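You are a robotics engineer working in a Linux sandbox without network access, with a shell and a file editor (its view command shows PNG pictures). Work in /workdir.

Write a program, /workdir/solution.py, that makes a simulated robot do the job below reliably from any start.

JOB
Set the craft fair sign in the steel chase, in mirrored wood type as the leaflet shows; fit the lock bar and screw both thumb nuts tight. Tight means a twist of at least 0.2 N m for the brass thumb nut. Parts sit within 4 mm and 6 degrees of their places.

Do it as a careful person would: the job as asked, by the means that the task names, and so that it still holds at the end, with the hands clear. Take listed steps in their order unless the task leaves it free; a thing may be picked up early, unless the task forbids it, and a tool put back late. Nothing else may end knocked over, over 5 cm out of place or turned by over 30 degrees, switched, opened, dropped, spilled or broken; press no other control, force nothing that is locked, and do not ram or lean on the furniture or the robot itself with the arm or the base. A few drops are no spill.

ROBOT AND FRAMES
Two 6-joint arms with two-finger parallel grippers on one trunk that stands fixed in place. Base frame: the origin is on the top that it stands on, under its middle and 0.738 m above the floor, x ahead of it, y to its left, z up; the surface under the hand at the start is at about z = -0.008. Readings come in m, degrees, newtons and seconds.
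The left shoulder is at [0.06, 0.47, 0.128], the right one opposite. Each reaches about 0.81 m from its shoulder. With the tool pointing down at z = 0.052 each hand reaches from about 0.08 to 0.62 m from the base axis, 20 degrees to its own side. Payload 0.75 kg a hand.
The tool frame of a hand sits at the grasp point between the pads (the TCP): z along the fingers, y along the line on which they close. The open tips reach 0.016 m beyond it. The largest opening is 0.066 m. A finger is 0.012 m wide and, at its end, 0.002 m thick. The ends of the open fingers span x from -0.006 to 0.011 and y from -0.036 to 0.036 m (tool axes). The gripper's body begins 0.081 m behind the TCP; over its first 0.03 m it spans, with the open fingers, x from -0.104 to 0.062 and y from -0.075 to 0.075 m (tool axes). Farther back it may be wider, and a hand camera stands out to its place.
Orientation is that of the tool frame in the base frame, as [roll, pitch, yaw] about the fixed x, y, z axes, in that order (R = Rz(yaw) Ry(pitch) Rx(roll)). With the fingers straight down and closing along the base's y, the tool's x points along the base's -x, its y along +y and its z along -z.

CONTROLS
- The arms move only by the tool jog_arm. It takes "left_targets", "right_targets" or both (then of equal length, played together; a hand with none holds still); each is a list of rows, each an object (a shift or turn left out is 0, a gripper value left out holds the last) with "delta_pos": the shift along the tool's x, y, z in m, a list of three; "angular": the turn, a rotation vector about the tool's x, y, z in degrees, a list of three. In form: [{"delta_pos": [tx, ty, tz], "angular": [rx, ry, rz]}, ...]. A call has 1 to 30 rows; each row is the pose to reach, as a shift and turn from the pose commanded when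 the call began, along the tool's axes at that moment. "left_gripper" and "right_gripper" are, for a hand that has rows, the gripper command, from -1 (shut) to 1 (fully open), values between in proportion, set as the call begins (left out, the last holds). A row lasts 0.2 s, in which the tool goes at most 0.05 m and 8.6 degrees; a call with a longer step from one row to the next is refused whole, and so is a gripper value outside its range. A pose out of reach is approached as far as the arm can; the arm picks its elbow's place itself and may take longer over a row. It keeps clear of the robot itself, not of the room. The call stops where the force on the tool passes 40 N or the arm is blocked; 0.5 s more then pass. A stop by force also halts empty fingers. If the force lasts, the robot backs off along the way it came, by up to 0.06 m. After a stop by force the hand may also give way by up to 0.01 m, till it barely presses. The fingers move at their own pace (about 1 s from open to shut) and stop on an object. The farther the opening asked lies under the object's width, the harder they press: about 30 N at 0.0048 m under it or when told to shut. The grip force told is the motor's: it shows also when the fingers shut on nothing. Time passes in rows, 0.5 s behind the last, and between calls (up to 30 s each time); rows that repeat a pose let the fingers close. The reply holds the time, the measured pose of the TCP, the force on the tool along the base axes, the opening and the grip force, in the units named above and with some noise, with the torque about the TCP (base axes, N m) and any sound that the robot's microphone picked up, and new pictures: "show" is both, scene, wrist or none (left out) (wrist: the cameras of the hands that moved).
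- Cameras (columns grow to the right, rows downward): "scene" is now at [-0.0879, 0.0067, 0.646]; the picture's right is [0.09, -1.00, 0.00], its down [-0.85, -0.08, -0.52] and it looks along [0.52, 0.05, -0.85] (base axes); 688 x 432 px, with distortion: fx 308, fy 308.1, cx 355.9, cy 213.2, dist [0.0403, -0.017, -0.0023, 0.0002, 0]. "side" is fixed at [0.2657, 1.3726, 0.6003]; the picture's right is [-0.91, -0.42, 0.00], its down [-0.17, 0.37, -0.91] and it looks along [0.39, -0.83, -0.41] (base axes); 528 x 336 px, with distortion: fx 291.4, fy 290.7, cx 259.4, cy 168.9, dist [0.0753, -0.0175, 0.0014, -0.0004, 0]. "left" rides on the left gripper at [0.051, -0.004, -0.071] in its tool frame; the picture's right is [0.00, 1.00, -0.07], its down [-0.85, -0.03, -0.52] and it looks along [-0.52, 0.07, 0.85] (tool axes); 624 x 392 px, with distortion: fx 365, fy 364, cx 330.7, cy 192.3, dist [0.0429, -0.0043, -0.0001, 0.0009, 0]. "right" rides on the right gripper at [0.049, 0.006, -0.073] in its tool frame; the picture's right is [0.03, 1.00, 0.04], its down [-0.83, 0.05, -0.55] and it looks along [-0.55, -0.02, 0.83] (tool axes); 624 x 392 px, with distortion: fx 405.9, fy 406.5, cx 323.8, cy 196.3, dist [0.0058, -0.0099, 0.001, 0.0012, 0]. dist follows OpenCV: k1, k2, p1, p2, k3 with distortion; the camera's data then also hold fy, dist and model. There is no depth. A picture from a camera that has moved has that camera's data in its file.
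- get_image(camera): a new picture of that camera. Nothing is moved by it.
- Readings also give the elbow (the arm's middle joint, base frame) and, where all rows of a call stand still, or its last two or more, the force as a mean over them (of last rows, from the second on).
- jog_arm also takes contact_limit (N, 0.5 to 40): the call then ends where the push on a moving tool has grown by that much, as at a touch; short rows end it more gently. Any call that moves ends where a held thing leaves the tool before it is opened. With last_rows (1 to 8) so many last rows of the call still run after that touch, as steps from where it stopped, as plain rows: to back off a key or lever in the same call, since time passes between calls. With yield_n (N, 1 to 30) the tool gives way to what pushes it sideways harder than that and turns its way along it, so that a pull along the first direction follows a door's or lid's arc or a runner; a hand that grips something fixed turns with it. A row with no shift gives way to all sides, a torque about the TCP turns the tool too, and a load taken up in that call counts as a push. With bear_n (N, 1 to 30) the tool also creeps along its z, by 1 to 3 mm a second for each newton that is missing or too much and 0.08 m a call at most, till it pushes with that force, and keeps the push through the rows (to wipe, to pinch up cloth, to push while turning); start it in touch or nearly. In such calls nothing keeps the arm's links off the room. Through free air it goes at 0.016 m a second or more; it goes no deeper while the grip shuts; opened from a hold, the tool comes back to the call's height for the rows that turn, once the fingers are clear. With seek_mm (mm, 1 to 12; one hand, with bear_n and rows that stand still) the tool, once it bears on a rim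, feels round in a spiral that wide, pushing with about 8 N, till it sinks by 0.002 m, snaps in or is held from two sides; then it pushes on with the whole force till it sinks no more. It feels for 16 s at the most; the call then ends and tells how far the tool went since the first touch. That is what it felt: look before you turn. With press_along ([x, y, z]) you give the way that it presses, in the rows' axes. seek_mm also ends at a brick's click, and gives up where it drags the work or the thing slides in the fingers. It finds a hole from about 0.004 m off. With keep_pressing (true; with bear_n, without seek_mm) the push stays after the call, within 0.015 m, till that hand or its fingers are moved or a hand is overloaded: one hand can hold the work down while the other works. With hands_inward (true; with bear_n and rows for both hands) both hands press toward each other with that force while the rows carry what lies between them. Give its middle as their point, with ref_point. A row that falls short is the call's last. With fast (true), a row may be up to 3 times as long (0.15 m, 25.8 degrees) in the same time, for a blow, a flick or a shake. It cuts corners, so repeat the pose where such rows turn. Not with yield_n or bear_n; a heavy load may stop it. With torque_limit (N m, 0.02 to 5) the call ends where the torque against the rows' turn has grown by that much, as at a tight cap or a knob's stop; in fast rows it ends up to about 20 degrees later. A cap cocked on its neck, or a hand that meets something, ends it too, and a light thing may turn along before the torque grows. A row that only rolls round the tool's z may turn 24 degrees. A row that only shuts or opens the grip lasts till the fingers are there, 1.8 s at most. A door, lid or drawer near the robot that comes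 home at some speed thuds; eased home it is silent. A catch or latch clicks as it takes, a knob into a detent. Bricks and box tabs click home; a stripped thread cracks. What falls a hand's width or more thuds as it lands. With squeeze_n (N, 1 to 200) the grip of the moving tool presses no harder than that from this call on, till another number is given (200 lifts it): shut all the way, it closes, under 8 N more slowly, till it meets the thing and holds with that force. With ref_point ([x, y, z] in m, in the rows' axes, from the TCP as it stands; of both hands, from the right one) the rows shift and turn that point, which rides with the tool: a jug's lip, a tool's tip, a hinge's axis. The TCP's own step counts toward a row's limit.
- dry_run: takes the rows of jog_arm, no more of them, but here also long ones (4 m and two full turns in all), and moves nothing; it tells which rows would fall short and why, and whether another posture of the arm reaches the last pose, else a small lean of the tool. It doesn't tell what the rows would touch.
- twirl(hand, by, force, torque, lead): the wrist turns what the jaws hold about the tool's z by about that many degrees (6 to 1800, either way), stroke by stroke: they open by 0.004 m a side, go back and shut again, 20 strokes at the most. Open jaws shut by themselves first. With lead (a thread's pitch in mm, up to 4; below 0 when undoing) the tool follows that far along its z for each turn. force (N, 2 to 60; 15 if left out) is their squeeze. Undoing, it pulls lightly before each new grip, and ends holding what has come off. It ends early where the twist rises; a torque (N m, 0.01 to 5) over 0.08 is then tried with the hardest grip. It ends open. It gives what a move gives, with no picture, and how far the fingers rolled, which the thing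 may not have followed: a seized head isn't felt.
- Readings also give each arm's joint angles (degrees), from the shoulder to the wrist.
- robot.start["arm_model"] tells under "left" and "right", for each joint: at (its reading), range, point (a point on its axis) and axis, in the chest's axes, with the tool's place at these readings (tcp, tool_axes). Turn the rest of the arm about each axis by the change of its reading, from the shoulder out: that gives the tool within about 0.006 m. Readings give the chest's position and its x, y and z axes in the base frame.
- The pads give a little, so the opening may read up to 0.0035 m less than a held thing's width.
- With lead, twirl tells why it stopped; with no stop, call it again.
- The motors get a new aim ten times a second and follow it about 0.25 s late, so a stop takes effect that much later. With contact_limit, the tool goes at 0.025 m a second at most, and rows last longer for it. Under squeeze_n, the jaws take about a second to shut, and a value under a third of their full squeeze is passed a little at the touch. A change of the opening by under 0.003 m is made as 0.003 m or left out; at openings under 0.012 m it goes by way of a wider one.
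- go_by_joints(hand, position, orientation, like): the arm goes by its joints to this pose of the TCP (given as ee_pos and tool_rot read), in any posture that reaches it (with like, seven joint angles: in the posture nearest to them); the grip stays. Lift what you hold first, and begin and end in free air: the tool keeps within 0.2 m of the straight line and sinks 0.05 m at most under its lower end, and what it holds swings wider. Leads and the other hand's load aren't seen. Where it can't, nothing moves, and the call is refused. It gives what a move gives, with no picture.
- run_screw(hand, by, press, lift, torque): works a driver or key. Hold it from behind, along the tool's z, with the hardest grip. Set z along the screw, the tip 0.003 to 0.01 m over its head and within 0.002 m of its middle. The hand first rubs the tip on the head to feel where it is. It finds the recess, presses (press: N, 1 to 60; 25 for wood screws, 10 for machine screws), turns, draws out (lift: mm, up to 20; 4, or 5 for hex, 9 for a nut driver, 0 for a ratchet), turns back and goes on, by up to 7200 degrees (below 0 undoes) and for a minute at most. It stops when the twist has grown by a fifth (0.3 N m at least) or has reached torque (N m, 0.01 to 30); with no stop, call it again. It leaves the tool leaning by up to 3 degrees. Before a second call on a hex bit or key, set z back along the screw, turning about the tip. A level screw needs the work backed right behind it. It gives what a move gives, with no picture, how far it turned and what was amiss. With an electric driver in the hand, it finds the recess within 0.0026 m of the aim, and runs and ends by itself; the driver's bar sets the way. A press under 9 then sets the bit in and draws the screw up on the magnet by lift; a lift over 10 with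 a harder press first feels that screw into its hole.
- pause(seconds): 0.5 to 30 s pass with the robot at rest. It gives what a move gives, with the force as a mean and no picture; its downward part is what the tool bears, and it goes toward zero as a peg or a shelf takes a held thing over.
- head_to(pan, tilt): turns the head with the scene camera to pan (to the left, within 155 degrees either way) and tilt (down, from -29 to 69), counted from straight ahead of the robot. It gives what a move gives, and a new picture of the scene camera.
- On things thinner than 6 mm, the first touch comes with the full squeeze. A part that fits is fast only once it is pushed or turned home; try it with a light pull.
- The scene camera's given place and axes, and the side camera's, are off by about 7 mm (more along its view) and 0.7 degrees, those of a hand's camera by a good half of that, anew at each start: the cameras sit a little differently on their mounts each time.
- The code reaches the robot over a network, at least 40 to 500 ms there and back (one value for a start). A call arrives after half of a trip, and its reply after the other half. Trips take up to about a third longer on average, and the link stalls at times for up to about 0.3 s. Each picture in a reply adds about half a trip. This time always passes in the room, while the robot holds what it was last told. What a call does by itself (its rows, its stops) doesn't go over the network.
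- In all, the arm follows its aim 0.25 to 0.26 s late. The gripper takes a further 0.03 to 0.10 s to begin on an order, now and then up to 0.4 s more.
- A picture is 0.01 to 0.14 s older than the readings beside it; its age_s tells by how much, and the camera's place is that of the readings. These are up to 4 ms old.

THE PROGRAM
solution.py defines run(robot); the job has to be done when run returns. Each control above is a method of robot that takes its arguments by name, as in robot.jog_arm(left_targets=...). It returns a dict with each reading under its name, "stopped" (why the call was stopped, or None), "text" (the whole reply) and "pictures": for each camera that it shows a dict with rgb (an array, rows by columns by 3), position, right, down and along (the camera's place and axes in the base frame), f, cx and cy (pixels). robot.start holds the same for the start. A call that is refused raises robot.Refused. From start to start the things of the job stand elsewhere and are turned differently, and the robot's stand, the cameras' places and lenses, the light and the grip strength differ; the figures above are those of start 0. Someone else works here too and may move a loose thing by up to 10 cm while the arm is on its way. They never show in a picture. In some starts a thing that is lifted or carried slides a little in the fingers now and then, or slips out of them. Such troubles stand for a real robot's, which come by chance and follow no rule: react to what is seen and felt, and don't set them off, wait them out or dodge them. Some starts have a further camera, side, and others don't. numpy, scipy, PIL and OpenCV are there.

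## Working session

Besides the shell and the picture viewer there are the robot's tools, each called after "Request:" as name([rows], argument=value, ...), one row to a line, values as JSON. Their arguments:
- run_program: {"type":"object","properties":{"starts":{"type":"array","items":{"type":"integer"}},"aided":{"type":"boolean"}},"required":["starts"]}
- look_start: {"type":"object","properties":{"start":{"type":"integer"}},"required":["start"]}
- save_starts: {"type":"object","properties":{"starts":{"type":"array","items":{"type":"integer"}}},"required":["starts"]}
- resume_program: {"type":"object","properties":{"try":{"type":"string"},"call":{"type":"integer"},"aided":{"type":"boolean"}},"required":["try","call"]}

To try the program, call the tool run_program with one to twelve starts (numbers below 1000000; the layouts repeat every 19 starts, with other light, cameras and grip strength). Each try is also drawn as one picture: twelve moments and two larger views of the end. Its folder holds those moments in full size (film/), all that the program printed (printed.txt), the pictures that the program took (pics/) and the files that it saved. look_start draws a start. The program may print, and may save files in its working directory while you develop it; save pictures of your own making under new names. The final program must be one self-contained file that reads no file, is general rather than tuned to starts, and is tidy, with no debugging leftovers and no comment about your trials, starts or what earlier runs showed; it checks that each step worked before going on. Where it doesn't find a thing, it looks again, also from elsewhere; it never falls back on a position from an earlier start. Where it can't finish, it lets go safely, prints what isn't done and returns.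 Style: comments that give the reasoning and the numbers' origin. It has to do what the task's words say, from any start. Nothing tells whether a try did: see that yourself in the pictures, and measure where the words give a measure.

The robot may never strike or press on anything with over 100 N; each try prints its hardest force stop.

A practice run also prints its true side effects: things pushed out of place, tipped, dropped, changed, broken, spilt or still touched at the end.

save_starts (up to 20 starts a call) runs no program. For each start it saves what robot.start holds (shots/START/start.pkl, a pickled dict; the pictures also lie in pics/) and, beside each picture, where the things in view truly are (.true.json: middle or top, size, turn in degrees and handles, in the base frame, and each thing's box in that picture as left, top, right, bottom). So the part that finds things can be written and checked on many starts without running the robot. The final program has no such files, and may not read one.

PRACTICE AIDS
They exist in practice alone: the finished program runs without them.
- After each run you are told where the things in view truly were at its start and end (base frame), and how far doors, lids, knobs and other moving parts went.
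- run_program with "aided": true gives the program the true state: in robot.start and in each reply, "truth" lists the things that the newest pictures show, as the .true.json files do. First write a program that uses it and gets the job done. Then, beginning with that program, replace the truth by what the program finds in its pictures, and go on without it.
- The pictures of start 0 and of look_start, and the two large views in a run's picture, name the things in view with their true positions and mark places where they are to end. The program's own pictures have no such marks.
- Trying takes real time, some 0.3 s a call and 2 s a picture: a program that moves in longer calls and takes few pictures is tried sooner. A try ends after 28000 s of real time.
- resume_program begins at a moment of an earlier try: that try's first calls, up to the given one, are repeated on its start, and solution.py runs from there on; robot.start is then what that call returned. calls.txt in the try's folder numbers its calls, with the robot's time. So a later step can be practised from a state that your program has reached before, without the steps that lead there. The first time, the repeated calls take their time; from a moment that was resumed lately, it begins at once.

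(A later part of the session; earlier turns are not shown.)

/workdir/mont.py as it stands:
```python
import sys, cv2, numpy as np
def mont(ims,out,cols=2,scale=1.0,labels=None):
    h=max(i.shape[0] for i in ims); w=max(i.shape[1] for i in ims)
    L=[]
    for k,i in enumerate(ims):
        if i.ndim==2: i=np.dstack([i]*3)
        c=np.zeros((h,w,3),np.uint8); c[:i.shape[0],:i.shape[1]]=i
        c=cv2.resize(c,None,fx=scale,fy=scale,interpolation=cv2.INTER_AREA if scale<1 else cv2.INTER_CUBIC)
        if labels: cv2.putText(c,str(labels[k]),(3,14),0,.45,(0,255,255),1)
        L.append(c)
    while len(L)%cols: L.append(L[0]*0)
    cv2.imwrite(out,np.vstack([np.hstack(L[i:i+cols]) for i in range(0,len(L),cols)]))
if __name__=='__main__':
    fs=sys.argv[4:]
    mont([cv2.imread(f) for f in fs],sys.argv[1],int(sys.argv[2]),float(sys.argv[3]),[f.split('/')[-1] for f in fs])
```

```bash
cd /workdir && cat src/72_handle.py src/75_type.py
```

```text
# ------------------------------------------------------------------------------------------------
# Taking parts and putting them down
# ------------------------------------------------------------------------------------------------

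# Tilted by more than this, the gripper's body would come down to the bench.
MOST_TILT = 38


@dataclass(eq=False)
class Move:
    """A way to take a part: the tool's pose and the part's width there, and the part's pose to be.

    If that is in the chase, the chase is given too.
    """

    arm: Arm
    part: Part
    tool: np.ndarray
    width: float
    target: np.ndarray = None
    chase: Part = None

    def __post_init__(self):
        # The part's pose in the tool frame: as planned at first, later as seen.
        self.grip = inverse(self.tool) @ self.part.pose
        self.seat = self.chase and inverse(self.chase.pose) @ self.target
        self.opening = self.width + 12

    def there(self, offset=0):
        """The tool's pose that holds the part at its target, or shifted from it."""
        return moved(self.target, offset) @ inverse(self.grip)

    @property
    def error(self):
        """How far the held part is from its target."""
        return gap(self.target, self.arm.pose @ self.grip)[:3]

    @property
    def holds(self):
        # The pads give by up to 3.5 mm.
        return -4.5 < self.arm.opening - self.width < 1.5

    def possible(self, bench, tool, ignore=()):
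        return all(bench.reachable(self.arm, pose, self.opening, [self.part, *ignore], 0.5) for pose in (tool, above(tool)))

    @property
    def cost(self):
        """Tilt is bad, and so are joints near their limits and, a little, a long way to the part."""
        joints = [self.arm.rough_joints(tool) for tool in (self.tool, self.there())]
        cramped = max(0, 12 - min(map(joint_room, joints)))
        return angle(self.tool[:3, 2], -Z) + cramped + abs(joints[0] - self.arm.joints).max() / 60


def above(tool, least=42):
    """Lifted to where a held part passes 10 mm or more over the type and the studs."""
    return moved(tool, max(least, 76 - tool[2, 3]) * Z)


def tool_at(point, closing, tilt):
    """The tool with its fingertips at a point, as steep as the closing line allows, then tilted."""
    forward = unit(closing * closing[2] - Z)
    return frame(np.c_[np.cross(closing, forward), closing, forward], point) @ turn(Y, tilt) @ shift(*-FINGERTIP)


def resting(part, axes, spot):
    """The part with these axes on the bench, its middle over a spot."""
    posed = replace(part, pose=frame(axes, 0))
    return replace(part, pose=frame(axes, spot - (*posed.middle[:2], posed.body()[:, 2].min())))


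def toppled(part):
    """The part as it will lie on the board when it is let go."""
    axes = part.pose[:3, :3].T
    up = axes[2] if part.lean < part.shape.rights_itself else max((*axes, *-axes), key=lambda axis: axis[2])
    return resting(part, aligned(part.pose, up, Z)[:3, :3], part.middle * (1, 1, 0))


def free_spots(bench, part):
    spots = lattice(np.r_[30 - BOARD, 0], np.r_[BOARD - 30, 0], 15)
    return spots[np.min([other.distance(spots + 5 * Z) for other in bench.parts if other is not part], axis=0) > 40]


def lies_free(bench, part):
    body = part.body(20)
    return (abs(body[:, :2]) < BOARD).all() and all(other.distance(body).min() > 15 for other in bench.parts)


def rightings(bench, arms, part):
    """Ways to take a part, the easiest first, each with the axes at which to let go of it.

    A part that lies face down gets as far as its side. One that is hemmed in beside the board may
    have to be lifted onto the board as it lies.
    """
    ways = []
    tilts = np.linspace(-MOST_TILT, MOST_TILT, 7)
    # The fingertips reach just past the part's middle, but in the chase they stay above the rail.
    depth = -3 if bench.chase.distance(part.middle) < 15 else 2
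    for arm, (line, width), flip, tilt in itertools.product(arms, part.shape.grips, (1, -1), tilts):
        closing = flip * part.pose[:3, :3] @ line
        if abs(closing[2]) > 0.75:
            continue
        move = Move(arm, part, tool_at(part.middle, closing, tilt) @ shift(0, 0, depth), part.scale * width)
        if not move.possible(bench, move.tool):
            continue
        if part.lean > 60 and ground(part.middle) < 0:
            ways.append((1000 + abs(tilt), move, part.pose[:3, :3]))
        back, across = -move.tool[:3, 2], np.cross(closing, part.pose[:3, 2])
        for up in (across, -across) if part.lean > 120 else (part.pose[:3, 2],):
            short = max(0, angle(back, up) - MOST_TILT - 0.5)
            if short < part.shape.rights_itself:
                up = spin(unit(np.cross(up, back)) * short * DEGREE) @ up
                cost = max(angle(back, Z), angle(back, up)) + 2 * short + replace(move, target=part.pose).cost / 2
                ways.append((cost, move, aligned(part.pose, up, Z)[:3, :3]))
    return [way[1:] for way in sorted(ways, key=lambda way: way[0])]


def staging_move(shop, part, goal, onward):
    """A way to put a part down face up on a free spot, from where onward has a move for it.

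    That rights a part that leans or lies on its side, and hands one over to the other arm.
    """
    bench, spots = shop.bench, free_spots(shop.bench, part)
    fetcher = min(shop.arms, key=lambda arm: arm.stretch(goal))
    rest = copy.copy(bench)
    rest.strike(part)
    for move, axes in rightings(bench, shop.arms, part):
        # A good spot is near the way, and from 250 to 510 mm before the shoulders of both arms.
        costs = norm(spots - goal, axis=1) + 1.2 * norm(spots - part.middle, axis=1)
        costs += sum(np.maximum(abs(arm.stretch(spots) - 380) - 130, 0) ** 2 / 8 for arm in (move.arm, fetcher))
        for yaw, spot in itertools.product(sorted(range(-180, 180, 30), key=abs), spots[np.argsort(costs)[:48:3]]):
            lain = resting(part, spin(Z * yaw * DEGREE) @ axes, spot)
            move.target = lain.pose
            if lies_free(rest, lain) and move.possible(rest, move.there()) and (lain.lean > 60 or onward(rest, toppled(lain))):
                return move
    raise Stuck(f"no hand can take the {part.shape.name} where it lies")


def approach(shop, part, plan):
    """Brings a hand over a part and gives the move planned from a close look; None if it is gone."""
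    move = plan()
    for _ in range(4):
        arm = move.arm
        note('move', part.shape.name, part.middle.round(), round(part.lean), arm.name, bool(move.chase), move.target[:3, 3].round(), 'tilt', round(angle(move.tool[:3, 2], -Z)), round(angle(move.there()[:3, 2], -Z)))  #DEV
        shop.travel(arm, above(move.tool), FULL_OPENING)
        if not shop.bench.recheck(part, arm.look()):
            note('  GONE')  #DEV
            return None
        move = plan()
        if move.arm is arm and max(apart(arm.pose, above(move.tool))) < 16:
            return move
    return None


def take(shop, *moves):
    """Grips a part with one hand or both; False, with the hands lifted again, if that fails."""
    rig, arms = shop.rig, [move.arm for move in moves]
    rig.grip(arms, moves[0].opening)
    down = rig.glide({move.arm: [move.tool @ shift(0, 0, -18), move.tool] for move in moves})
    note('  down', *[six(gap(m.tool, m.arm.pose))[:3] for m in moves])  #DEV
    # A hand that stays some mm short has come down on something.
    if down and all(apart(move.arm.pose, move.tool)[0] < 4 for move in moves):
        rig.settle({move.arm: move.tool for move in moves}, 1.2)
        rig.grip(arms, 0)
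        note('  shut', *[f'{m.arm.opening - m.width:.1f} {six(gap(m.tool, m.arm.pose))[:3]} {rig.reply[m.arm.name + "_grasp_force"]}' for m in moves])  #DEV
        if all(move.holds for move in moves):
            shop.held = moves
            return True
    note('  MISSED')  #DEV
    let_go(shop, *moves)
    return False


def let_go(shop, *moves):
    shop.held = ()
    shop.rig.grip([move.arm for move in moves], max(move.opening for move in moves))
    shop.rig.glide({move.arm: [move.arm.pose @ shift(0, 0, -18), above(move.arm.pose)] for move in moves}, 8)


def check_grip(shop, move):
    """Measures the part in the fingers, and the chase in the same picture; False if it isn't held."""
    if not move.holds:
        note('  SLIPPED OUT', move.arm.opening)  #DEV
        return False
    view = move.arm.look()
    held = seen_again(replace(move.part, pose=move.arm.pose @ move.grip), view)
    note('  held', held and six(gap(move.grip, inverse(move.arm.pose) @ held.pose)), held and held.support)  #DEV
    if not held:
        return False
    move.part.pose, move.grip = held.pose, inverse(move.arm.pose) @ held.pose
    if move.chase:
        shop.bench.recheck_chase(view, move.part)
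        move.target = move.chase.pose @ move.seat
    return True


def bring(shop, move):
    """Carries the gripped part to above its target; False if it got out of hand on the way."""
    shop.bench.strike(move.part)
    lifted = move.arm.glide(above(move.tool), pace=8) and move.holds
    return lifted and shop.travel(move.arm, above(move.there())) and check_grip(shop, move)


def slip_on(shop, moves, rise, depth):
    """Lowers each hand's hole by depth over its stud, whose top is rise above the move's target.

    The studs' chamfer takes up 1 mm. Under pressure the soft joints would jump by more than that,
    so a part that lands on a stud's top is lifted again for a new aim.
    """
    rig = shop.rig
    for attempt in range(12):
        rig.glide({move.arm: [move.there((rise + 3.5) * Z)] for move in moves}, 4)
        if not all(check_grip(shop, move) for move in moves):
            return False
        # From the fourth try on the aim spirals outward, in case the pictures mislead.
        aside = 0.4 * np.sqrt(max(0, attempt - 2)) * turn(Z, 137 * attempt)[:3, 0]
        rig.settle({move.arm: move.there(aside + (rise + 2) * Z) for move in moves}, 0.45)
        note('  over stud', *[m.error - rise * Z for m in moves])  #DEV
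        rig.glide({move.arm: [moved(move.arm.pose, aside + (rise - depth) * Z - move.error)] for move in moves}, 2)
        note('  on stud', *[m.error - rise * Z for m in moves])  #DEV
        # A part that was pushed up in the fingers would pass for one that sank.
        if not all(check_grip(shop, move) for move in moves if move.error[2] < rise - 2.3):
            return False
        moves = [move for move in moves if move.error[2] > rise - 2.3 or norm(move.error[:2]) > 3]
        if not moves:
            return True
    return False


def release(shop, move):
    """Lets go of a part at its target and looks where it has come to lie; gives the picture."""
    let_go(shop, move)
    part, view = move.part, move.arm.look()
    part.pose = move.target
    if move.chase:
        shop.bench.recheck_chase(view, part)
    else:
        part.pose = toppled(part).pose
    if not part.unread:
        shop.bench.recheck(part, view)
    note('  placed', part in shop.bench.parts, six(gap(move.target, part.pose)))  #DEV
    return view


def stage(shop, move):
    if take(shop, move) and bring(shop, move):
        move.arm.glide(move.there(0.5 * Z), pace=4)
        release(shop, move)


def fetch(shop, part, goal, direct):
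    """Grips a part for the move that direct gives for it, and gives that move.

    If there is none, the part is put down where there will be one, and None is given.
    """
    move = approach(shop, part, lambda: direct(shop.bench, part) or staging_move(shop, part, goal, direct))
    if move and not move.chase:
        stage(shop, move)
    return move if move and move.chase and take(shop, move) else None


def put_away(shop):
    """Frees the hands after a move that failed. What is still in them is let go just over the bench."""
    moves, bench = shop.held, shop.bench
    if not moves:
        return
    note('  PUT AWAY', [m.arm.opening for m in moves])  #DEV
    for move in moves:
        bench.strike(move.part)
    shop.rig.glide({move.arm: [above(move.arm.pose, 0)] for move in moves})
    if all(move.arm.opening < 6 for move in moves):
        shop.held = ()
        return
    if len(moves) == 2:
        shop.rig.glide({move.arm: [above(move.tool), moved(move.tool, 2 * Z)] for move in moves})
    else:
        move, spots = moves[0], free_spots(bench, moves[0].part)
        for spot in spots[np.argsort(norm(spots - move.arm.pose[:3, 3], axis=1))]:
            lain = resting(move.part, (move.arm.pose @ move.grip)[:3, :3], spot + 2 * Z)
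            move.target = lain.pose
            if lies_free(bench, lain) and move.possible(bench, move.there()):
                shop.travel(move.arm, above(move.there()))
                move.arm.glide(move.there(), pace=4)
                break
    let_go(shop, *moves)
# ------------------------------------------------------------------------------------------------
# Setting the type
# ------------------------------------------------------------------------------------------------

# A block is taken by its ends, with the fingertips this high up it: in the chase they are then
# 3.4 mm above the rail.
SETTING_GRIP = 13
# A hand stops up to 2 mm off its aim. So a block comes down this far from the rail and from its
# neighbour, and is then pushed as far beyond them; the arm gives by a mm for each newton.
PLAY = 3.5


def setting_move(bench, arms, block, index):
    """The best way to take a block straight to its place in the line, if there is one."""
    if block.lean > 8:
        return None
    moves = []
    for arm, flip, tilt, way in itertools.product(arms, (1, -1), (0, 10, -10, 20, -20), block.shape.ways):
        tool = tool_at(block.point((SETTING_GRIP + abs(tilt) / 20) * Z), flip * block.pose[:3, 1], tilt)
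        moves.append(Move(arm, block, tool, block.scale * BLOCK_LENGTH, bench.place(index) @ turn(Z, way), bench.chase))
    if bench.block_in(index) is block:
        moves = [move for move in moves if apart(block.pose, move.target)[1] < 90]
    # With the camera over the free end of the line, the block shows better.
    moves.sort(key=lambda move: move.cost + (move.there()[:3, 0] @ bench.chase.pose[:3, 1] > 0))
    line = bench.line
    return next((move for move in moves if move.possible(bench, move.tool, line) and move.possible(bench, move.there(), line)), None)


def over_place(bench, move, *offset):
    """The tool's pose for the block at an offset in the chase's axes, the fingers clear of the rail."""
    tips = carry(move.there(), hand_points(round(move.width))[0])[:, 2].min()
    return move.there(bench.chase.pose[:3, :3] @ offset + max(0, bench.scale * RAIL_TOP + 1.5 - tips - offset[2]) * Z)


def lower_block(shop, move, index):
    """Lowers the held block into the chase; False if it comes down on something."""
    arm, bench = move.arm, shop.bench
    pose = functools.partial(over_place, bench, move)
    neighbour = bench.block_in(index - 1) if index else None
    along = -PLAY + (min(0, bench.off_place(neighbour, index - 1)[1]) if neighbour else 0)
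    arm.glide(pose(-PLAY, along, BLOCK_TOP + 5))
    shop.rig.settle({arm: pose(-PLAY, along, BLOCK_TOP + 5)}, 1.2, 3)
    if index == len(LINE) - 1:
        # The last gap has under 3 mm of play. Still above the end block, the block presses the
        # line together, and then slides down along its neighbour.
        height = RAIL_TOP - PLATE_TOP + 3.5
        arm.glide(pose(-PLAY, along, height), pose(-PLAY, PLAY, height), pace=2.5)
        along = 0.5
    arm.glide(pose(-PLAY, along, 2), pace=3)
    note('  low', move.error @ bench.chase.pose[:3, :3])  #DEV
    return move.holds and gap(pose(-PLAY, along, 2), arm.pose)[2] < 3.5


def push_home(shop, move, index):
    """Slides the held block against its neighbour, then against the rail, and sets it down."""
    pose = functools.partial(over_place, shop.bench, move)
    if index < len(LINE) - 1:
        move.arm.glide(pose(-1, PLAY, 1.5), pose(PLAY, 1, 1.5), pose(PLAY, 1, -0.5), pace=2.5)
    else:
        move.arm.glide(pose(PLAY, -1.3, 1.5), pose(PLAY, -1.3, -0.5), pace=2.5)
    note('  home', move.error @ shop.bench.chase.pose[:3, :3], shop.rig.reply[move.arm.name + '_ft_force'])  #DEV


def snug(bench, index):
    """Whether a place has its block, with no corner in the way of the bar, which has 1.3 mm to spare."""
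    block = bench.block_in(index)
    if not block:
        return False
    toward_rail, along, _, degrees = bench.off_place(block, index)
    return abs(toward_rail) + block.shape.width / 2 * degrees * DEGREE < 1.1 and along > -3.5 and degrees < 3


def look_closer(shop, block):
    """From afar, how a block leans or lies can't be told for sure. Gives it as seen from close by."""
    if block.lean < 8 or not isinstance(block.shape, Block):
        return block
    views = shop.look_round(block)
    shop.bench.strike(block)
    shop.bench.note_blocks(views, shop.base)
    return next((other for other in shop.bench.of(block.shape) if norm(other.middle - block.middle) < 20), None)


def in_the_way(bench, block, index):
    """What lies where a block has to come down, if anything does."""
    landing = replace(block, pose=moved(bench.place(index), bench.chase.pose[:3, :3] @ (-PLAY, -PLAY, 0)))
    others = (part for part in bench.parts if part not in (bench.chase, block, *bench.line[:index]))
    return next((part for part in others if part.distance(landing.body(6)).min() < 1), None)


def set_block(shop, index):
    """Takes the next step toward having a place of the line filled."""
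    bench = shop.bench
    shape, place = BLOCKS[LINE[index]], bench.place(index)[:3, 3]

    def loose(_views=()):
        line = bench.line
        return [block for block in bench.of(shape) if block not in line]

    block = standing = bench.block_in(index)
    if not standing:
        # Of two like letters, a dropped one has to be found first: it may lie in the way.
        shop.search(lambda views: len(bench.of(shape)) >= LINE.count(shape.sign) and loose(), shop.last_spot)
        if not loose():
            raise Stuck(f"the {shape.name} was not found")
        block = min(loose(), key=lambda block: norm(block.middle - place))
        if obstacle := in_the_way(bench, block, index):
            note('IN THE WAY', obstacle.shape.name)  #DEV
            obstacle = look_closer(shop, obstacle)
            if move := obstacle and approach(shop, obstacle, lambda: staging_move(shop, obstacle, place, lambda *_: True)):
                stage(shop, move)
            return
    block = look_closer(shop, block)
    move = block and fetch(shop, block, place, lambda on, part: setting_move(on, shop.arms, part, index))
    if move and (bench.block_in(index) is block or bring(shop, move) and lower_block(shop, move, index)):
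        push_home(shop, move, index)
        view = release(shop, move)
        for neighbour in filter(None, bench.line[max(0, index - 2):index]):
            if readings(neighbour, [view]):
                bench.recheck(neighbour, view)
        note('  off', index, *[bench.off_place(b, k) for k, b in enumerate(bench.line) if b and index - 2 <= k <= index])  #DEV


def inspect_line(shop):
    """Measures each block of the line once more; a later one may have pushed it."""
    bench = shop.bench
    for group in np.array_split(np.arange(len(LINE)), 3):
        if arm := shop.look_at(bench.chase.point(slot(group[1]) + BLOCK_TOP * Z), 190):
            view = arm.look()
            bench.recheck_chase(view)
            for block in filter(None, [bench.block_in(index) for index in group]):
                bench.recheck(block, view)
    note('inspected', *[b and bench.off_place(b, k) for k, b in enumerate(bench.line)])  #DEV


def set_line(shop):
    inspected = False
    for _ in range(45):
        index = next((index for index in range(len(LINE)) if not snug(shop.bench, index)), None)
        if index is not None:
            set_block(shop, index)
            put_away(shop)
        elif inspected:
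            return
        else:
            inspect_line(shop)
        inspected = index is None
    raise Stuck("the type would not go into the chase")
```

```bash
cd /workdir && cat src/80_bar.py src/85_nuts.py src/90_run.py dev/rec.py dev/sum.sh dev/ed.py
```

```text
# ------------------------------------------------------------------------------------------------
# Fitting the lock bar
# ------------------------------------------------------------------------------------------------

# Each hand takes the bar at one hole, so that its camera sees that hole and the chase round its
# stud. The fingertips are this high up the bar.
BAR_GRIP = 4
# Between the bar and the end blocks there is no room for a finger. So the bar is let go this high
# over the plate, with the studs right through it, and slides down the rest of the way.
BAR_DROP = RAIL_TOP - PLATE_TOP - BAR_GRIP + 2.5


def bar_seat(bench):
    return Part(BAR, bench.in_chase((STUD_X, 0, PLATE_TOP)), bench.scale)


def bar_end(bar, arm):
    """The bar with its origin at the hole on an arm's side, and y pointing out along it."""
    ends = (bar.pose @ turn(Z, way) @ shift(0, bar.scale * STUD_Y, 0) for way in (0, 180))
    return Part(BAR_END, max(ends, key=lambda end: arm.side * end[1, 3]), bar.scale)


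def end_move(bench, arm, end):
    """The best way for a hand to take its end of the bar to its stud, if there is one."""
    seat = bar_end(bar_seat(bench), arm)
    tools = (tool_at(end.point((BAR_GRIP + abs(tilt) / 20) * Z), -end.pose[:3, 0], tilt) for tilt in (0, 10, -10, 20, -20))
    moves = [Move(arm, end, tool, end.scale * 2 * BAR_HALF[0], seat.pose, bench.chase) for tool in tools]
    return min((move for move in moves if move.possible(bench, move.tool, bench.of(BAR))
                and move.possible(bench, move.there((BAR_DROP + 1) * Z), bench.of(BAR))), key=lambda move: move.cost, default=None)


def bar_moves(bench, arms, bar):
    """A move for each hand, if the bar lies flat and about along the chase, and both can get at it."""
    if bar.lean > 8 or abs(bar.pose[:3, 1] @ bench.chase.pose[:3, 1]) < np.cos(25 * DEGREE):
        return None
    moves = [end_move(bench, arm, bar_end(bar, arm)) for arm in arms]
    return moves if all(moves) else None


def bar_fitted(bench):
    return any(norm(bar.middle - bar_seat(bench).middle) < 2 for bar in bench.of(BAR))


def approach_bar(shop, moves):
    """Brings both hands over the bar and gives their moves from a close look; None if it is gone."""
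    # From their parking places the hands can't cross.
    for arm in shop.arms:
        shop.park(arm)
    for move in moves:
        shop.move(move.arm, above(move.tool), FULL_OPENING)
    closer = []
    for move in moves:
        view = move.arm.look()
        end = seen_again(move.part, view)
        note('  end', end and six(gap(move.part.pose, end.pose)), end and end.support)  #DEV
        closer.append(end and end_move(shop.bench, move.arm, levelled(end, view)))
    return closer if all(closer) else None


def thread_bar(shop, moves):
    """Carries the gripped bar over the studs and lowers it onto them; False if that fails."""
    rig, rise = shop.rig, shop.bench.scale * (STUD_TOP - PLATE_TOP)
    if not (rig.glide({move.arm: [above(move.tool), move.there((rise + 20) * Z)] for move in moves})
            and all(check_grip(shop, move) for move in moves) and slip_on(shop, moves, rise, 5)):
        return False
    rig.glide({move.arm: [move.there(BAR_DROP * Z)] for move in moves}, 2)
    note('  down', *[m.error for m in moves])  #DEV
    return all(move.error[2] < BAR_DROP + 4 for move in moves)


def bar_height(shop, move):
    """How far one end of the bar on the studs is over the plate; None if it isn't there."""
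    view = move.arm.look()
    shop.bench.recheck_chase(view, bar_seat(shop.bench))
    seat = bar_end(bar_seat(shop.bench), move.arm)
    end = best(fit(replace(seat, pose=moved(seat.pose, height * Z)), [view], ON_STUD) for height in range(0, 25, 4))
    note('  seated', six(gap(seat.pose, end.pose)), end.support)  #DEV
    return end.pose[2, 3] - seat.pose[2, 3] if end.support > 0.5 else None


def press_bar(shop, moves):
    """Presses down a bar that hangs on the studs, with shut fingers 22 mm inside each stud."""
    ends = {move.arm: bar_end(bar_seat(shop.bench), move.arm) for move in moves}
    tools = {move.arm: move.there(ends[move.arm].point((-2, -22, BAR_TOP - BAR_GRIP - 3)) - move.target[:3, 3]) for move in moves}
    shop.rig.grip(shop.arms, 0)
    shop.rig.glide({arm: [above(tool), tool] for arm, tool in tools.items()}, 3)
    shop.rig.glide({arm: [above(tool)] for arm, tool in tools.items()})
    shop.rig.grip(shop.arms, FULL_OPENING)


def fit_bar(shop):
    """Takes the next step toward having the bar on the studs."""
    bench = shop.bench
    if not bench.of(BAR):
        bench.parts += filter(None, [shop.search(lambda views: find_bar(views, bench.scale), shop.last_spot)])
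    if not bench.of(BAR):
        raise Stuck("the lock bar was not found")
    bar = bench.of(BAR)[0]

    def both_hands(on, part):
        return bar_moves(on, shop.arms, part)

    if not (moves := both_hands(bench, bar)):
        if move := approach(shop, bar, lambda: staging_move(shop, bar, bar_seat(bench).middle, both_hands)):
            stage(shop, move)
        return
    moves = approach_bar(shop, moves)
    bench.strike(bar)
    if moves and take(shop, *moves) and thread_bar(shop, moves):
        let_go(shop, *moves)
        for _ in range(3):
            heights = [bar_height(shop, move) for move in moves]
            if None in heights:
                break
            if max(heights) < 2:
                bench.note(bar_seat(bench))
                break
            press_bar(shop, moves)
# ------------------------------------------------------------------------------------------------
# Screwing on the thumb nuts
# ------------------------------------------------------------------------------------------------

# The fingertips are this high up the nut, which is knurled from 4 mm up.
NUT_GRIP = 4
# The nut drops this far over the stud before its thread takes. From there it has some seven turns
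# to go, of a mm each.
THREAD_START = 4.2
# The hand rolls from -175 to 175 degrees.
STROKE = 300
# The twist is read from the wrist's motor, with up to 0.09 N m of friction and 0.04 of noise in it.
# So a nut is turned to FIRM if the fingers hold that much, and at TIGHT it has the 0.2 N m asked for.
FIRM, TIGHT = 0.42, 0.33


def stud_top(bench, side):
    return bench.chase.point((STUD_X, side * STUD_Y, STUD_TOP))


def nut_on(bench, side):
    """The nut that sits on a stud, if one does."""
    offsets = {nut: nut.pose[:3, 3] - stud_top(bench, side) for nut in bench.of(NUT)}
    return next((nut for nut, offset in offsets.items() if norm(offset[:2]) < 3 and offset[2] < -1), None)


def nut_tool(nut, yaw):
    """The tool on a nut. The nut has to be on the tool's axis, about which it will turn."""
    return shift(*nut.pose[:3, 3]) @ shift(0, 0, NUT_GRIP + TIP) @ turn(Z, yaw) @ TOOL_DOWN


def nut_move(bench, arms, nut, side):
    """The best way to take a nut straight onto a stud, if there is one."""
    if nut.lean > 8:
        return None
    # Over the stud the camera is to be on the inner side, from where it sees the end of the chase.
    inward = -side * bench.chase.pose[:3, 1]
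    moves = []
    for arm, yaw in itertools.product(arms, range(0, 360, 20)):
        axes = spin(Z * (np.arctan2(inward[1], inward[0]) + (180 - yaw) * DEGREE)) @ aligned(nut.pose, nut.pose[:3, 2], Z)[:3, :3]
        target = frame(axes, stud_top(bench, side) - THREAD_START * Z)
        moves.append(Move(arm, nut, nut_tool(nut, yaw), nut.scale * NUT_WIDTH, target, bench.chase))
    moves.sort(key=lambda move: move.cost)
    return next((move for move in moves if move.possible(bench, move.tool) and move.possible(bench, move.there())), None)


def put_nut_on(shop, side):
    """Takes the next step toward having a nut on a stud."""
    bench, top = shop.bench, stud_top(shop.bench, side)

    def loose(views=()):
        for nut in find_nuts(views[-1:], bench.scale):
            if all(other.distance(nut.middle) > 5 for other in bench.of(NUT)):
                bench.note(nut)
        return [nut for nut in bench.of(NUT) if nut is not nut_on(bench, -side)]

    if not shop.search(loose, shop.last_spot):
        raise Stuck("a thumb nut was not found")
    nut = min(loose(), key=lambda nut: norm(nut.middle - top) - norm(nut.middle - stud_top(bench, -side)))
    move = fetch(shop, nut, top, lambda on, part: nut_move(on, shop.arms, part, side))
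    if move and bring(shop, move) and slip_on(shop, [move], THREAD_START, THREAD_START):
        release(shop, move)


def roll(arm, degrees, step, opening, **options):
    """Sets the fingers, then rolls the hand by up to step degrees a row; False if it is stopped."""
    count = int(abs(degrees) / step) + 1
    return arm.rig.jog({arm: [arm.command @ turn(Z, degrees * row / count) for row in range(count + 1)]}, opening, **options)


def pull_tight(move):
    """Turns the gripped nut about its own axis in small steps; gives the greatest twist that was read."""
    arm, most = move.arm, 0
    axis = shift(*carry(inverse(move.tool), move.part.middle))
    start = (arm.pose @ axis)[:2, 3]
    for _ in range(9):
        turned = arm.rig.jog({arm: [arm.command @ axis @ turn(Z, 5) @ inverse(axis)]})
        most = max(most, arm.rig.reply[f"{arm.name}_moment"][2])
        note('  twist', arm.rig.reply[f"{arm.name}_moment"][2], 'lag', 0.152 * abs(arm.linkage.joints(arm.command)[5] - arm.joints[5]), (arm.pose @ axis)[:2, 3] - start, arm.opening)  #DEV
        # Fingers that slip on the knurl soon roll off the nut.
        if not turned or most >= FIRM or norm((arm.pose @ axis)[:2, 3] - start) > 2:
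            break
    return most


def screw_down(shop, side):
    """Runs the nut on a stud down, stroke by stroke, and tightens it; True if it is tight."""
    rig, bench, nut = shop.rig, shop.bench, nut_on(shop.bench, side)
    arm = min(shop.arms, key=lambda arm: arm.stretch(nut.middle))
    wound_back = STROKE / 2 + arm.linkage.sense * arm.joints_for(nut_tool(nut, 0))[5]
    move = Move(arm, nut, nut_tool(nut, wound_back), nut.scale * NUT_WIDTH)
    shop.travel(arm, above(move.tool), move.opening)
    arm.look()
    arm.glide(move.tool, pace=4)
    bears, twists = False, []
    for _ in range(20):
        view = arm.look()
        bench.recheck_chase(view)
        if not bench.recheck(nut, view) or not nut_on(bench, side):
            break
        height = nut.pose[2, 3] - bench.scale * (PLATE_TOP + BAR_TOP)
        note('  nut', nut.pose[:2, 3] - stud_top(bench, side)[:2], height, nut.lean)  #DEV
        # The middle of the pads, which hold best there, is not on the axis of the hand.
        move.tool = nut_tool(nut, wound_back) @ shift(-PAD_MIDDLE * bears, 0, 0)
        rig.settle({arm: move.tool}, 0.8)
        rig.grip([arm], 0)
        if not move.holds:
            break
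        if bears:
            twists.append(pull_tight(move) if height < 1.5 else 0)
            bears = twists[-1] > 0.2
            if twists[-1] >= FIRM or len(twists) > 2 and max(twists) >= TIGHT:
                break
        else:
            # A light push makes the thread take.
            arm.follow([arm.joints_for(moved(arm.pose, -1.5 * Z))])
            bears = not roll(arm, STROKE, 10.5, 0, torque_limit=0.12)
            note('  stroke', arm.joints[5], rig.reply[f"{arm.name}_moment"][2], rig.reply[f"{arm.name}_ft_force"], six(gap(move.tool, arm.pose))[:3])  #DEV
        roll(arm, -STROKE / 2 - arm.linkage.sense * arm.joints[5], 23, move.opening)
    let_go(shop, move)
    return max(twists, default=0) >= TIGHT


def screw_nut(shop, side):
    for _ in range(8):
        if not nut_on(shop.bench, side):
            put_nut_on(shop, side)
            put_away(shop)
        elif screw_down(shop, side):
            return
    raise Stuck("a thumb nut would not go on tight")
# ------------------------------------------------------------------------------------------------
# The job
# ------------------------------------------------------------------------------------------------


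def lock_up(shop, tight):
    """Does all that is still to be done, in the leaflet's order. Tight lists the finished studs."""
    for attempt in itertools.count():
        if bar_fitted(shop.bench):
            break
        if attempt == 7:
            raise Stuck("the lock bar would not go on the studs")
        # A bar that didn't go on may have pushed the type, so that is looked over before each try.
        set_line(shop)
        fit_bar(shop)
        put_away(shop)
    for side in (1, -1):
        if side not in tight:
            screw_nut(shop, side)
            tight.append(side)


def run(robot):
    shop, tight = Shop(robot), []
    try:
        for _ in range(4):
            shop.survey()
            try:
                lock_up(shop, tight)
                break
            except Lost:
                note('LOST')  #DEV
                put_away(shop)
        else:
            raise Stuck("the chase doesn't stay where it is seen")
        print("The sign is set, the lock bar is on and both thumb nuts are tight.")
    except (Stuck, robot.Refused) as trouble:
        bench = shop.bench
        placed, bar = (sum(map(bool, bench.line)), bar_fitted(bench)) if bench.of(CHASE) else (0, False)
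        print(f"Not done: {trouble}. {len(LINE) - placed} of {len(LINE)} blocks are not set, "
              f"the lock bar is {'on' if bar else 'not on'}, and {2 - len(tight)} of 2 thumb nuts are not tight.")
    with contextlib.suppress(robot.Refused):
        put_away(shop)
        for arm in shop.arms:
            shop.park(arm)
# ---- development only: records every call for offline replay
import pickle as _pickle, traceback as _traceback, time as _time
np.set_printoptions(precision=2,suppress=True,linewidth=200)
_SHOP=[];_init=Shop.__init__
def _i2(s,r): _init(s,r);_SHOP[:]=[s]
Shop.__init__=_i2
def snapshot(shop):
    return ([(getattr(p.shape,'sign',p.shape.name),p.pose.copy(),p.scale,p.support) for p in shop.bench.parts],
            [(a.locator.state.copy(),copy.copy(a.locator.covariance),a.locator.mount,a.locator.last_reading) for a in shop.arms],
            [(a.command,a.in_step,a in shop.parked) for a in shop.arms])
class Recorder:
    def __init__(s,robot):
        s.robot=robot;s.start=robot.start;s.Refused=robot.Refused;s.f=open('rec.pkl','wb');s.n=0;s.put('start',{},robot.start)
    def put(s,name,kw,r):
        if isinstance(r,dict):
            r=dict(r);r['pictures']={k:{**p,'rgb':cv2.imencode('.png',p['rgb'])[1]} for k,p in (r.get('pictures') or {}).items() if k in('left','right')}
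            r['snap']=snapshot(_SHOP[0]) if _SHOP else None
        _pickle.dump((name,kw,r),s.f);s.f.flush()
    def __getattr__(s,name):
        def f(**kw):
            s.n+=1
            if s.n>globals().get('CALL_LIMIT',1100): raise _Enough
            try: r=getattr(s.robot,name)(**kw)
            except s.robot.Refused as e: s.put(name,kw,str(e));note('REFUSED',name,str(e)[:200]);raise
            s.put(name,kw,r);s.t=r.get('time',0)
            extra=[l for l in r['text'].split('\n') if not l.startswith(('time','left_','right_','chest','head pan','left joints','right joints','picture','image','stops so far'))]
            if r.get('stopped') or extra: note('  >',name,' / '.join(extra)[:600] or r['stopped'])
            return r
        return f
class _Enough(BaseException): pass
_REC=[];_LOG=[]
def note(*a):
    _LOG[0].write(f'{_REC[0].n} '+' '.join('%.2f'%x if isinstance(x,float) else str(x) for x in a)+'\n');_LOG[0].flush()
def six(d): return np.round(np.r_[d[:3],d[3:6]/DEGREE],2)
def recorded(main):
    def run(robot):
        _REC[:]=[Recorder(robot)];_LOG[:]=[open('notes.txt','w')];t=_time.time()
        try: main(_REC[0])
        except _Enough: print('call limit')
        except Exception: note(_traceback.format_exc());raise
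        finally:
            if _SHOP: _pickle.dump(snapshot(_SHOP[0]),open('last.pkl','wb'))
            note('end: sim',_REC[0].__dict__.get('t'),'real',_time.time()-t,'cpu',_time.process_time())
    return run
def restore(shop,snap,cmds=None):
    b=shop.bench
    for k,pose,sc,su in snap[0]:
        b.parts.append(Part({'chase':CHASE,'lock bar':BAR,'thumb nut':NUT,**BLOCKS}[k],pose.copy(),sc,su))
    for a,l in zip(shop.arms,snap[1]): a.locator.state,a.locator.covariance,a.locator.mount,a.locator.last_reading=copy.deepcopy(l)
    for a,(c,i,p) in zip(shop.arms,cmds or snap[2]):
        a.command,a.in_step=c,i
        if p: shop.parked.add(a)
run=recorded(run)
#!/bin/bash
# sum.sh run...: the notable lines of runs
for r in "$@"; do for d in /workdir/runs/$r; do echo "== $(basename $d) $(cat $d/printed.txt | cut -c1-150)"; grep -aE "GONE|PUT|MISS|search|  >|LOST|WAY|SLIP|REFUSED|None|False \[ ?0\.|survey|end:|Error|seated|on stud" $d/notes.txt | cut -c1-${W:-130}; done; done
def sub(f,a,b):
    import glob;f=glob.glob(f'/workdir/src/{f}*')[0] if '/' not in f else f
    s=open(f).read(); assert s.count(a)==1,(f,a,s.count(a)); open(f,'w').write(s.replace(a,b))
def between(f,a,b,new):
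    import glob;f=glob.glob(f'/workdir/src/{f}*')[0] if '/' not in f else f
    s=open(f).read(); i=s.index(a); j=s.index(b,i) if b else len(s); open(f,'w').write(s[:i]+new+s[j:])
```

```bash
cd /workdir && ls runs | tail -8 && cat dev/lib.py dev/show.py && sed -n 1,70p runs/019_start0/notes.txt | cut -c1-170
```

```text
014_start4
015_start4
016_start4
017_start4
018_start0
018_start4
019_start0
019_start4
import glob,pickle,time,sys,os
sys.path.insert(0,'/workdir')
for _f in sorted(glob.glob('/workdir/src/*.py')): exec(compile(open(_f).read(),_f,'exec'))
from mont import mont
from lay import things
np.set_printoptions(precision=2,suppress=True,linewidth=200)
SIDES={'left':1,'right':-1}
def rpose(r,h): return frame(Rotation.from_euler('xyz',r[h+'_tool_rot'],degrees=True).as_matrix(),1000*np.array(r[h+'_ee_pos']))
def truth_board(s):
    for k in (s%19,s%19+19,s%19+38):
        b=[t for t in things(k) if 'board' in t['name']]
        if b: b=b[0];return shift(*np.array([*b['centre'][:2],b['foot_top_z'][1]])*1000)@turn(Z,b['yaw']+90)
def oldviews(run,tags=('survey',)):
    st,log=pickle.load(open(f'/workdir/runs/{run}/log.pkl','rb')); out=[];L={}
    for h in SIDES:
        V=[]
        for l in log:
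            if l['h']==h and l['r'].get('pictures') and h in l['r']['pictures'] and l['tag'] in set(tags)|{'survey'}:
                v=View(l['r']['pictures'][h],rpose(l['r'],h),1000*l['r'][h+'_width']);v.tag=l['tag'];v.h=h;v.truth=l['r'].get('truth',[]);V.append(v)
        L[h]=Locator(Linkage(SIDES[h])); assert L[h].calibrate([v for v in V if v.tag=='survey'])
        for v in V:
            if v.tag!='survey': v.ok=L[h].locate(v)
        out+=V
    return out,L
def sixfmt(d): return np.round(np.r_[d[:3],d[3:6]/DEGREE],2)
def draw(v,P=(),k=1,gain=1.3,col=(0,0,255),im=None):
    if im is None: im=cv2.resize(np.clip(v.rgb*gain,0,255).astype(np.uint8)[...,::-1],None,fx=k,fy=k,interpolation=cv2.INTER_CUBIC)
    if len(P):
        for u in (v.project(np.array(P,float))+.5)*k:
            if 0<=u[0]<im.shape[1] and 0<=u[1]<im.shape[0]: im[int(u[1]),int(u[0])]=col
    return im
def crop(v,im,P,r,k=1):
    u=v.project(np.array(P,float))*k; return cv2.getRectSubPix(im,(2*r,2*r),(int(u[0])+.5,int(u[1])+.5))
OLD=[('005_start0',0),('005_start2',2),('005_start5',5),('008_start6',6),('008_start7',7),('008_start10',10),('008_start12',12),('008_start15',15),('008_start16',16)]
def yawof(p): return np.degrees(np.arctan2(p.pose[1,0],p.pose[0,0]))
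def cached(run):
    f=f'/workdir/v/views_{run}.pkl'
    if not os.path.exists(f):
        V,L=oldviews(run,('tilted','oblique','close'))
        for v in V: v.__dict__.pop('tint',None)
        pickle.dump((V,L),open(f,'wb'))
    return pickle.load(open(f,'rb'))
def tparts(s,T=None):
    I=inverse(truth_board(s)); b=np.degrees(np.arctan2(I[1,0],I[0,0]))
    return [(t['name'],carry(I,np.array(t['centre'])*1000),t['yaw']+b,t['tilt']) for t in (T or things(s)) if 'yaw' in t]
def six(d): return sixfmt(d)
def note(*a):
    if NOTES: print(*('%.2f'%x if isinstance(x,float) else x for x in a))
NOTES=True
def records(run):
    out=[];f=open(glob.glob(f'/workdir/runs/{run}/rec.pkl')[0],'rb')
    while True:
        try: out.append(pickle.load(f))
        except (EOFError,pickle.UnpicklingError): return out
def decode(r): return {**r,'pictures':{k:{**p,'rgb':cv2.imdecode(p['rgb'],1)} for k,p in r['pictures'].items()}}
class Halt(BaseException): pass
class Replay:
    class Refused(Exception): pass
    def __init__(s,R,stop): s.R=R;s.n=0;s.stop=stop;s.start=decode(R[0][2])
    def __getattr__(s,name):
        def f(**kw):
            s.n+=1
            if s.n>s.stop or s.n>=len(s.R): raise Halt
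            n,k,r=s.R[s.n]
            if n!=name or set(k)!=set(kw): print('diverged at',s.n);raise Halt
            if isinstance(r,str): raise s.Refused(r)
            return decode(r)
        return f
_src=open('/workdir/dev/rec.py').read();exec(_src[_src.index('def restore'):_src.index('run=recorded(run)')])
def replay(run):
    """at(n): the view of picture call n with the program's state before it (.shop, .bench)."""
    d=glob.glob(f'/workdir/runs/{run}')[0];R=records(run)
    def snap(n): return next((r['snap'] for _,_,r in R[n:] if isinstance(r,dict) and r['snap'] and r['snap'][0]),None) or pickle.load(open(d+'/last.pkl','rb'))
    def shop_at(n,k=None):
        shop=Shop(Replay(R,0));shop.rig.reply=R[n][2];restore(shop,snap(k or n));return shop
    def at(n,h=None):
        r=decode(R[n][2]);h=h or list(r['pictures'])[0];i=h=='right';v=View(r['pictures'][h],rpose(r,h),1000*r[h+'_width'])
        v.shop=shop_at(n);v.bench=v.shop.bench;v.arm=v.shop.arms[i];v.ok=v.arm.locator.locate(v);v.tool=v.arm.pose;v.h=h;v.n=n;v.truth=r.get('truth',[]);return v
    at.calls=[n for n,(_,_,r) in enumerate(R) if n and isinstance(r,dict) and r['pictures']];at.R=R;at.shop=shop_at;at.snap=snap
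    return at
# show.py run cols scale n1 n2 ...  -> v/a.png (nearest picture at or before each call)
exec(open('/workdir/dev/lib.py').read())
R=records(sys.argv[1]);ims=[];lab=[]
for n in map(int,sys.argv[4:]):
    while isinstance(R[n][2],str) or not R[n][2]['pictures']: n-=1
    for k,p in decode(R[n][2])['pictures'].items(): ims.append(np.clip(p['rgb'][...,::-1]*1.3,0,255).astype(np.uint8));lab.append(f'{n} {k}')
mont(ims,'v/a.png',int(sys.argv[2]),float(sys.argv[3]),lab)
30 mount [-1.52  1.55 -0.63 -0.04  0.28 -0.01] 1.00 0.06
44 mount [ 0.37 -2.22  0.77 -0.07  0.01  0.25] 1.00 0.05
44 survey 0.99 CFIFATARR 2 1
44 move letter R [-169. -246.   11.] 0 right False [ 37. -74.   0.] tilt 0 0
48   down [-0.42 -0.64 -0.13]
49   shut -1.1 [-0.21 -0.81 -0.64] 30.1
52   held [-1.45  0.32  0.03 -0.86 -0.66 -0.28] 0.88
56   placed True [-1.    0.23 -0.    0.    0.   -0.29]
56 move letter R [ 36. -74.  11.] 0 left True [-40. 136.   9.] tilt 0 0
61   down [-1.61 -0.17 -1.84]
67   shut -1.1 [ 2.16 -3.    3.4 ] 29.4
70   held [ 2.72  0.15  3.32 -0.46  0.18 -0.03] 0.85
70   chase [ 0.35 -0.15  0.02] 0.83 79
72   low [-4.05 -3.2   1.57]
73   home [-0.39 -0.3   0.51] [-5.3, 2.0, 11.7]
76   chase [-0.01 -0.19  0.02] 0.81 96
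76   placed True [-0.49 -0.38 -0.    0.    0.    0.12]
76   off 0 [-0.44 -0.21 -0.    0.1 ]
76 move letter I [-133.  363.   11.] 0 left True [-40. 116.   9.] tilt 0 0
81   down [-0.28  0.06 -0.09]
82   shut -1.0 [-0.81  0.31 -0.8 ] 29.7
86   held [-1.13 -0.07 -0.37  0.19 -0.06  0.17] 0.79
86   chase [-0.22  0.32 -0.05] 0.79 90
88   low [-3.82 -3.47  1.34]
89   home [-0.5  -0.12  0.65] [-5.4, 2.8, 9.1]
92   chase [-0.12  0.02 -0.03] 0.76 112
92   placed True [-0.78 -0.03 -0.    0.    0.    0.  ]
92   off 1 [-0.82  0.02 -0.    0.01] [-0.7  -0.08 -0.    0.03]
92 move letter A [-101.  244.   11.] 0 left True [-41.  96.   9.] tilt 0 0
96   down [-0.84 -0.18 -0.94]
97   shut -1.0 [-0.94 -0.49 -1.34] 29.4
101   held [-0.57 -0.05 -0.77 -0.09  0.   -0.16] 0.79
101   chase [-0.25  0.01 -0.07] 0.87 130
103   low [-3.65 -3.82  1.06]
104   home [-0.55 -0.63  0.06] [-3.8, 0.1, 10.8]
107   chase [ 0.03 -0.    0.05] 0.86 174
107   placed True [-0.38 -0.48 -0.   -0.    0.    0.01]
107   off 2 [-0.82  0.02 -0.    0.01] [-0.3  -0.33 -0.    0.06] [-0.34 -0.5  -0.    0.04]
107 move letter F [-73. 403.  11.] 0 left True [-42.  71.   9.] tilt 0 0
112   down [-1.04  0.19 -0.47]
113   shut -1.0 [-1.14  0.19 -0.97] 29.7
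116   held [-0.73 -0.27 -0.26  0.89 -0.66  0.16] 0.83
116   chase [-0.04 -0.06 -0.02] 0.71 121
118   low [-3.69 -4.32  3.81]
119   home [-0.73 -1.29  2.62] [-4.7, 1.9, 15.1]
122   chase [-0.    0.03  0.04] 0.73 144
122   placed True [-0.37 -0.94 -0.   -0.    0.    0.24]
122   off 3 [-0.25 -0.19 -0.    0.46] [-0.43 -0.34 -0.    0.18] [-0.3  -0.98 -0.    0.2 ]
124 search [-40.  74.   0.]
126 search [-84.  74.   0.]
126   unread [ -82. -124.   15.] [-0.  1. -0.] 0.48 -0.21 2
126   unread [ -82. -126.   15.] [ 0. -1. -0.] 0.48 0.00 2
126   unread [ -83. -124.   17.] [-0. -1. -0.] 0.51 0.00 2
126   unread [ -83. -122.   17.] [0. 1. 0.] 0.50 -0.20 2
128 search [-14. 142.   0.]
128   unread [ -82. -124.   15.] [-0.  1. -0.] 0.48 -0.21 2
128   unread [ -82. -126.   15.] [ 0. -1. -0.] 0.48 0.00 2
128   unread [ -83. -124.   17.] [-0. -1. -0.] 0.51 0.00 2
128   unread [ -83. -122.   17.] [0. 1. 0.] 0.50 -0.20 2
130 search [-84. 136.   0.]
130   unread [-70. 178.  15.] [ 1.   -0.05 -0.  ] 0.51 0.00 2
130   unread [-73. 178.  15.] [-1.    0.05  0.  ] 0.51 0.00 2
130   unread [ -82. -124.   15.] [-0.  1. -0.] 0.48 -0.21 2
130   unread [ -82. -126.   15.] [ 0. -1. -0.] 0.48 0.00 2
130   unread [-70. 178.  17.] [ 1.   -0.06 -0.  ] 0.48 0.00 2
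130   unread [-73. 178.  17.] [-1.    0.06  0.  ] 0.47 0.00 2
130   unread [ -83. -124.   17.] [-0. -1. -0.] 0.51 0.00 2
130   unread [ -83. -122.   17.] [0. 1. 0.] 0.50 -0.20 2
133 search [-18. -16.   0.]
133   unread [-70. 178.  15.] [ 1.   -0.05 -0.  ] 0.51 0.00 2
```

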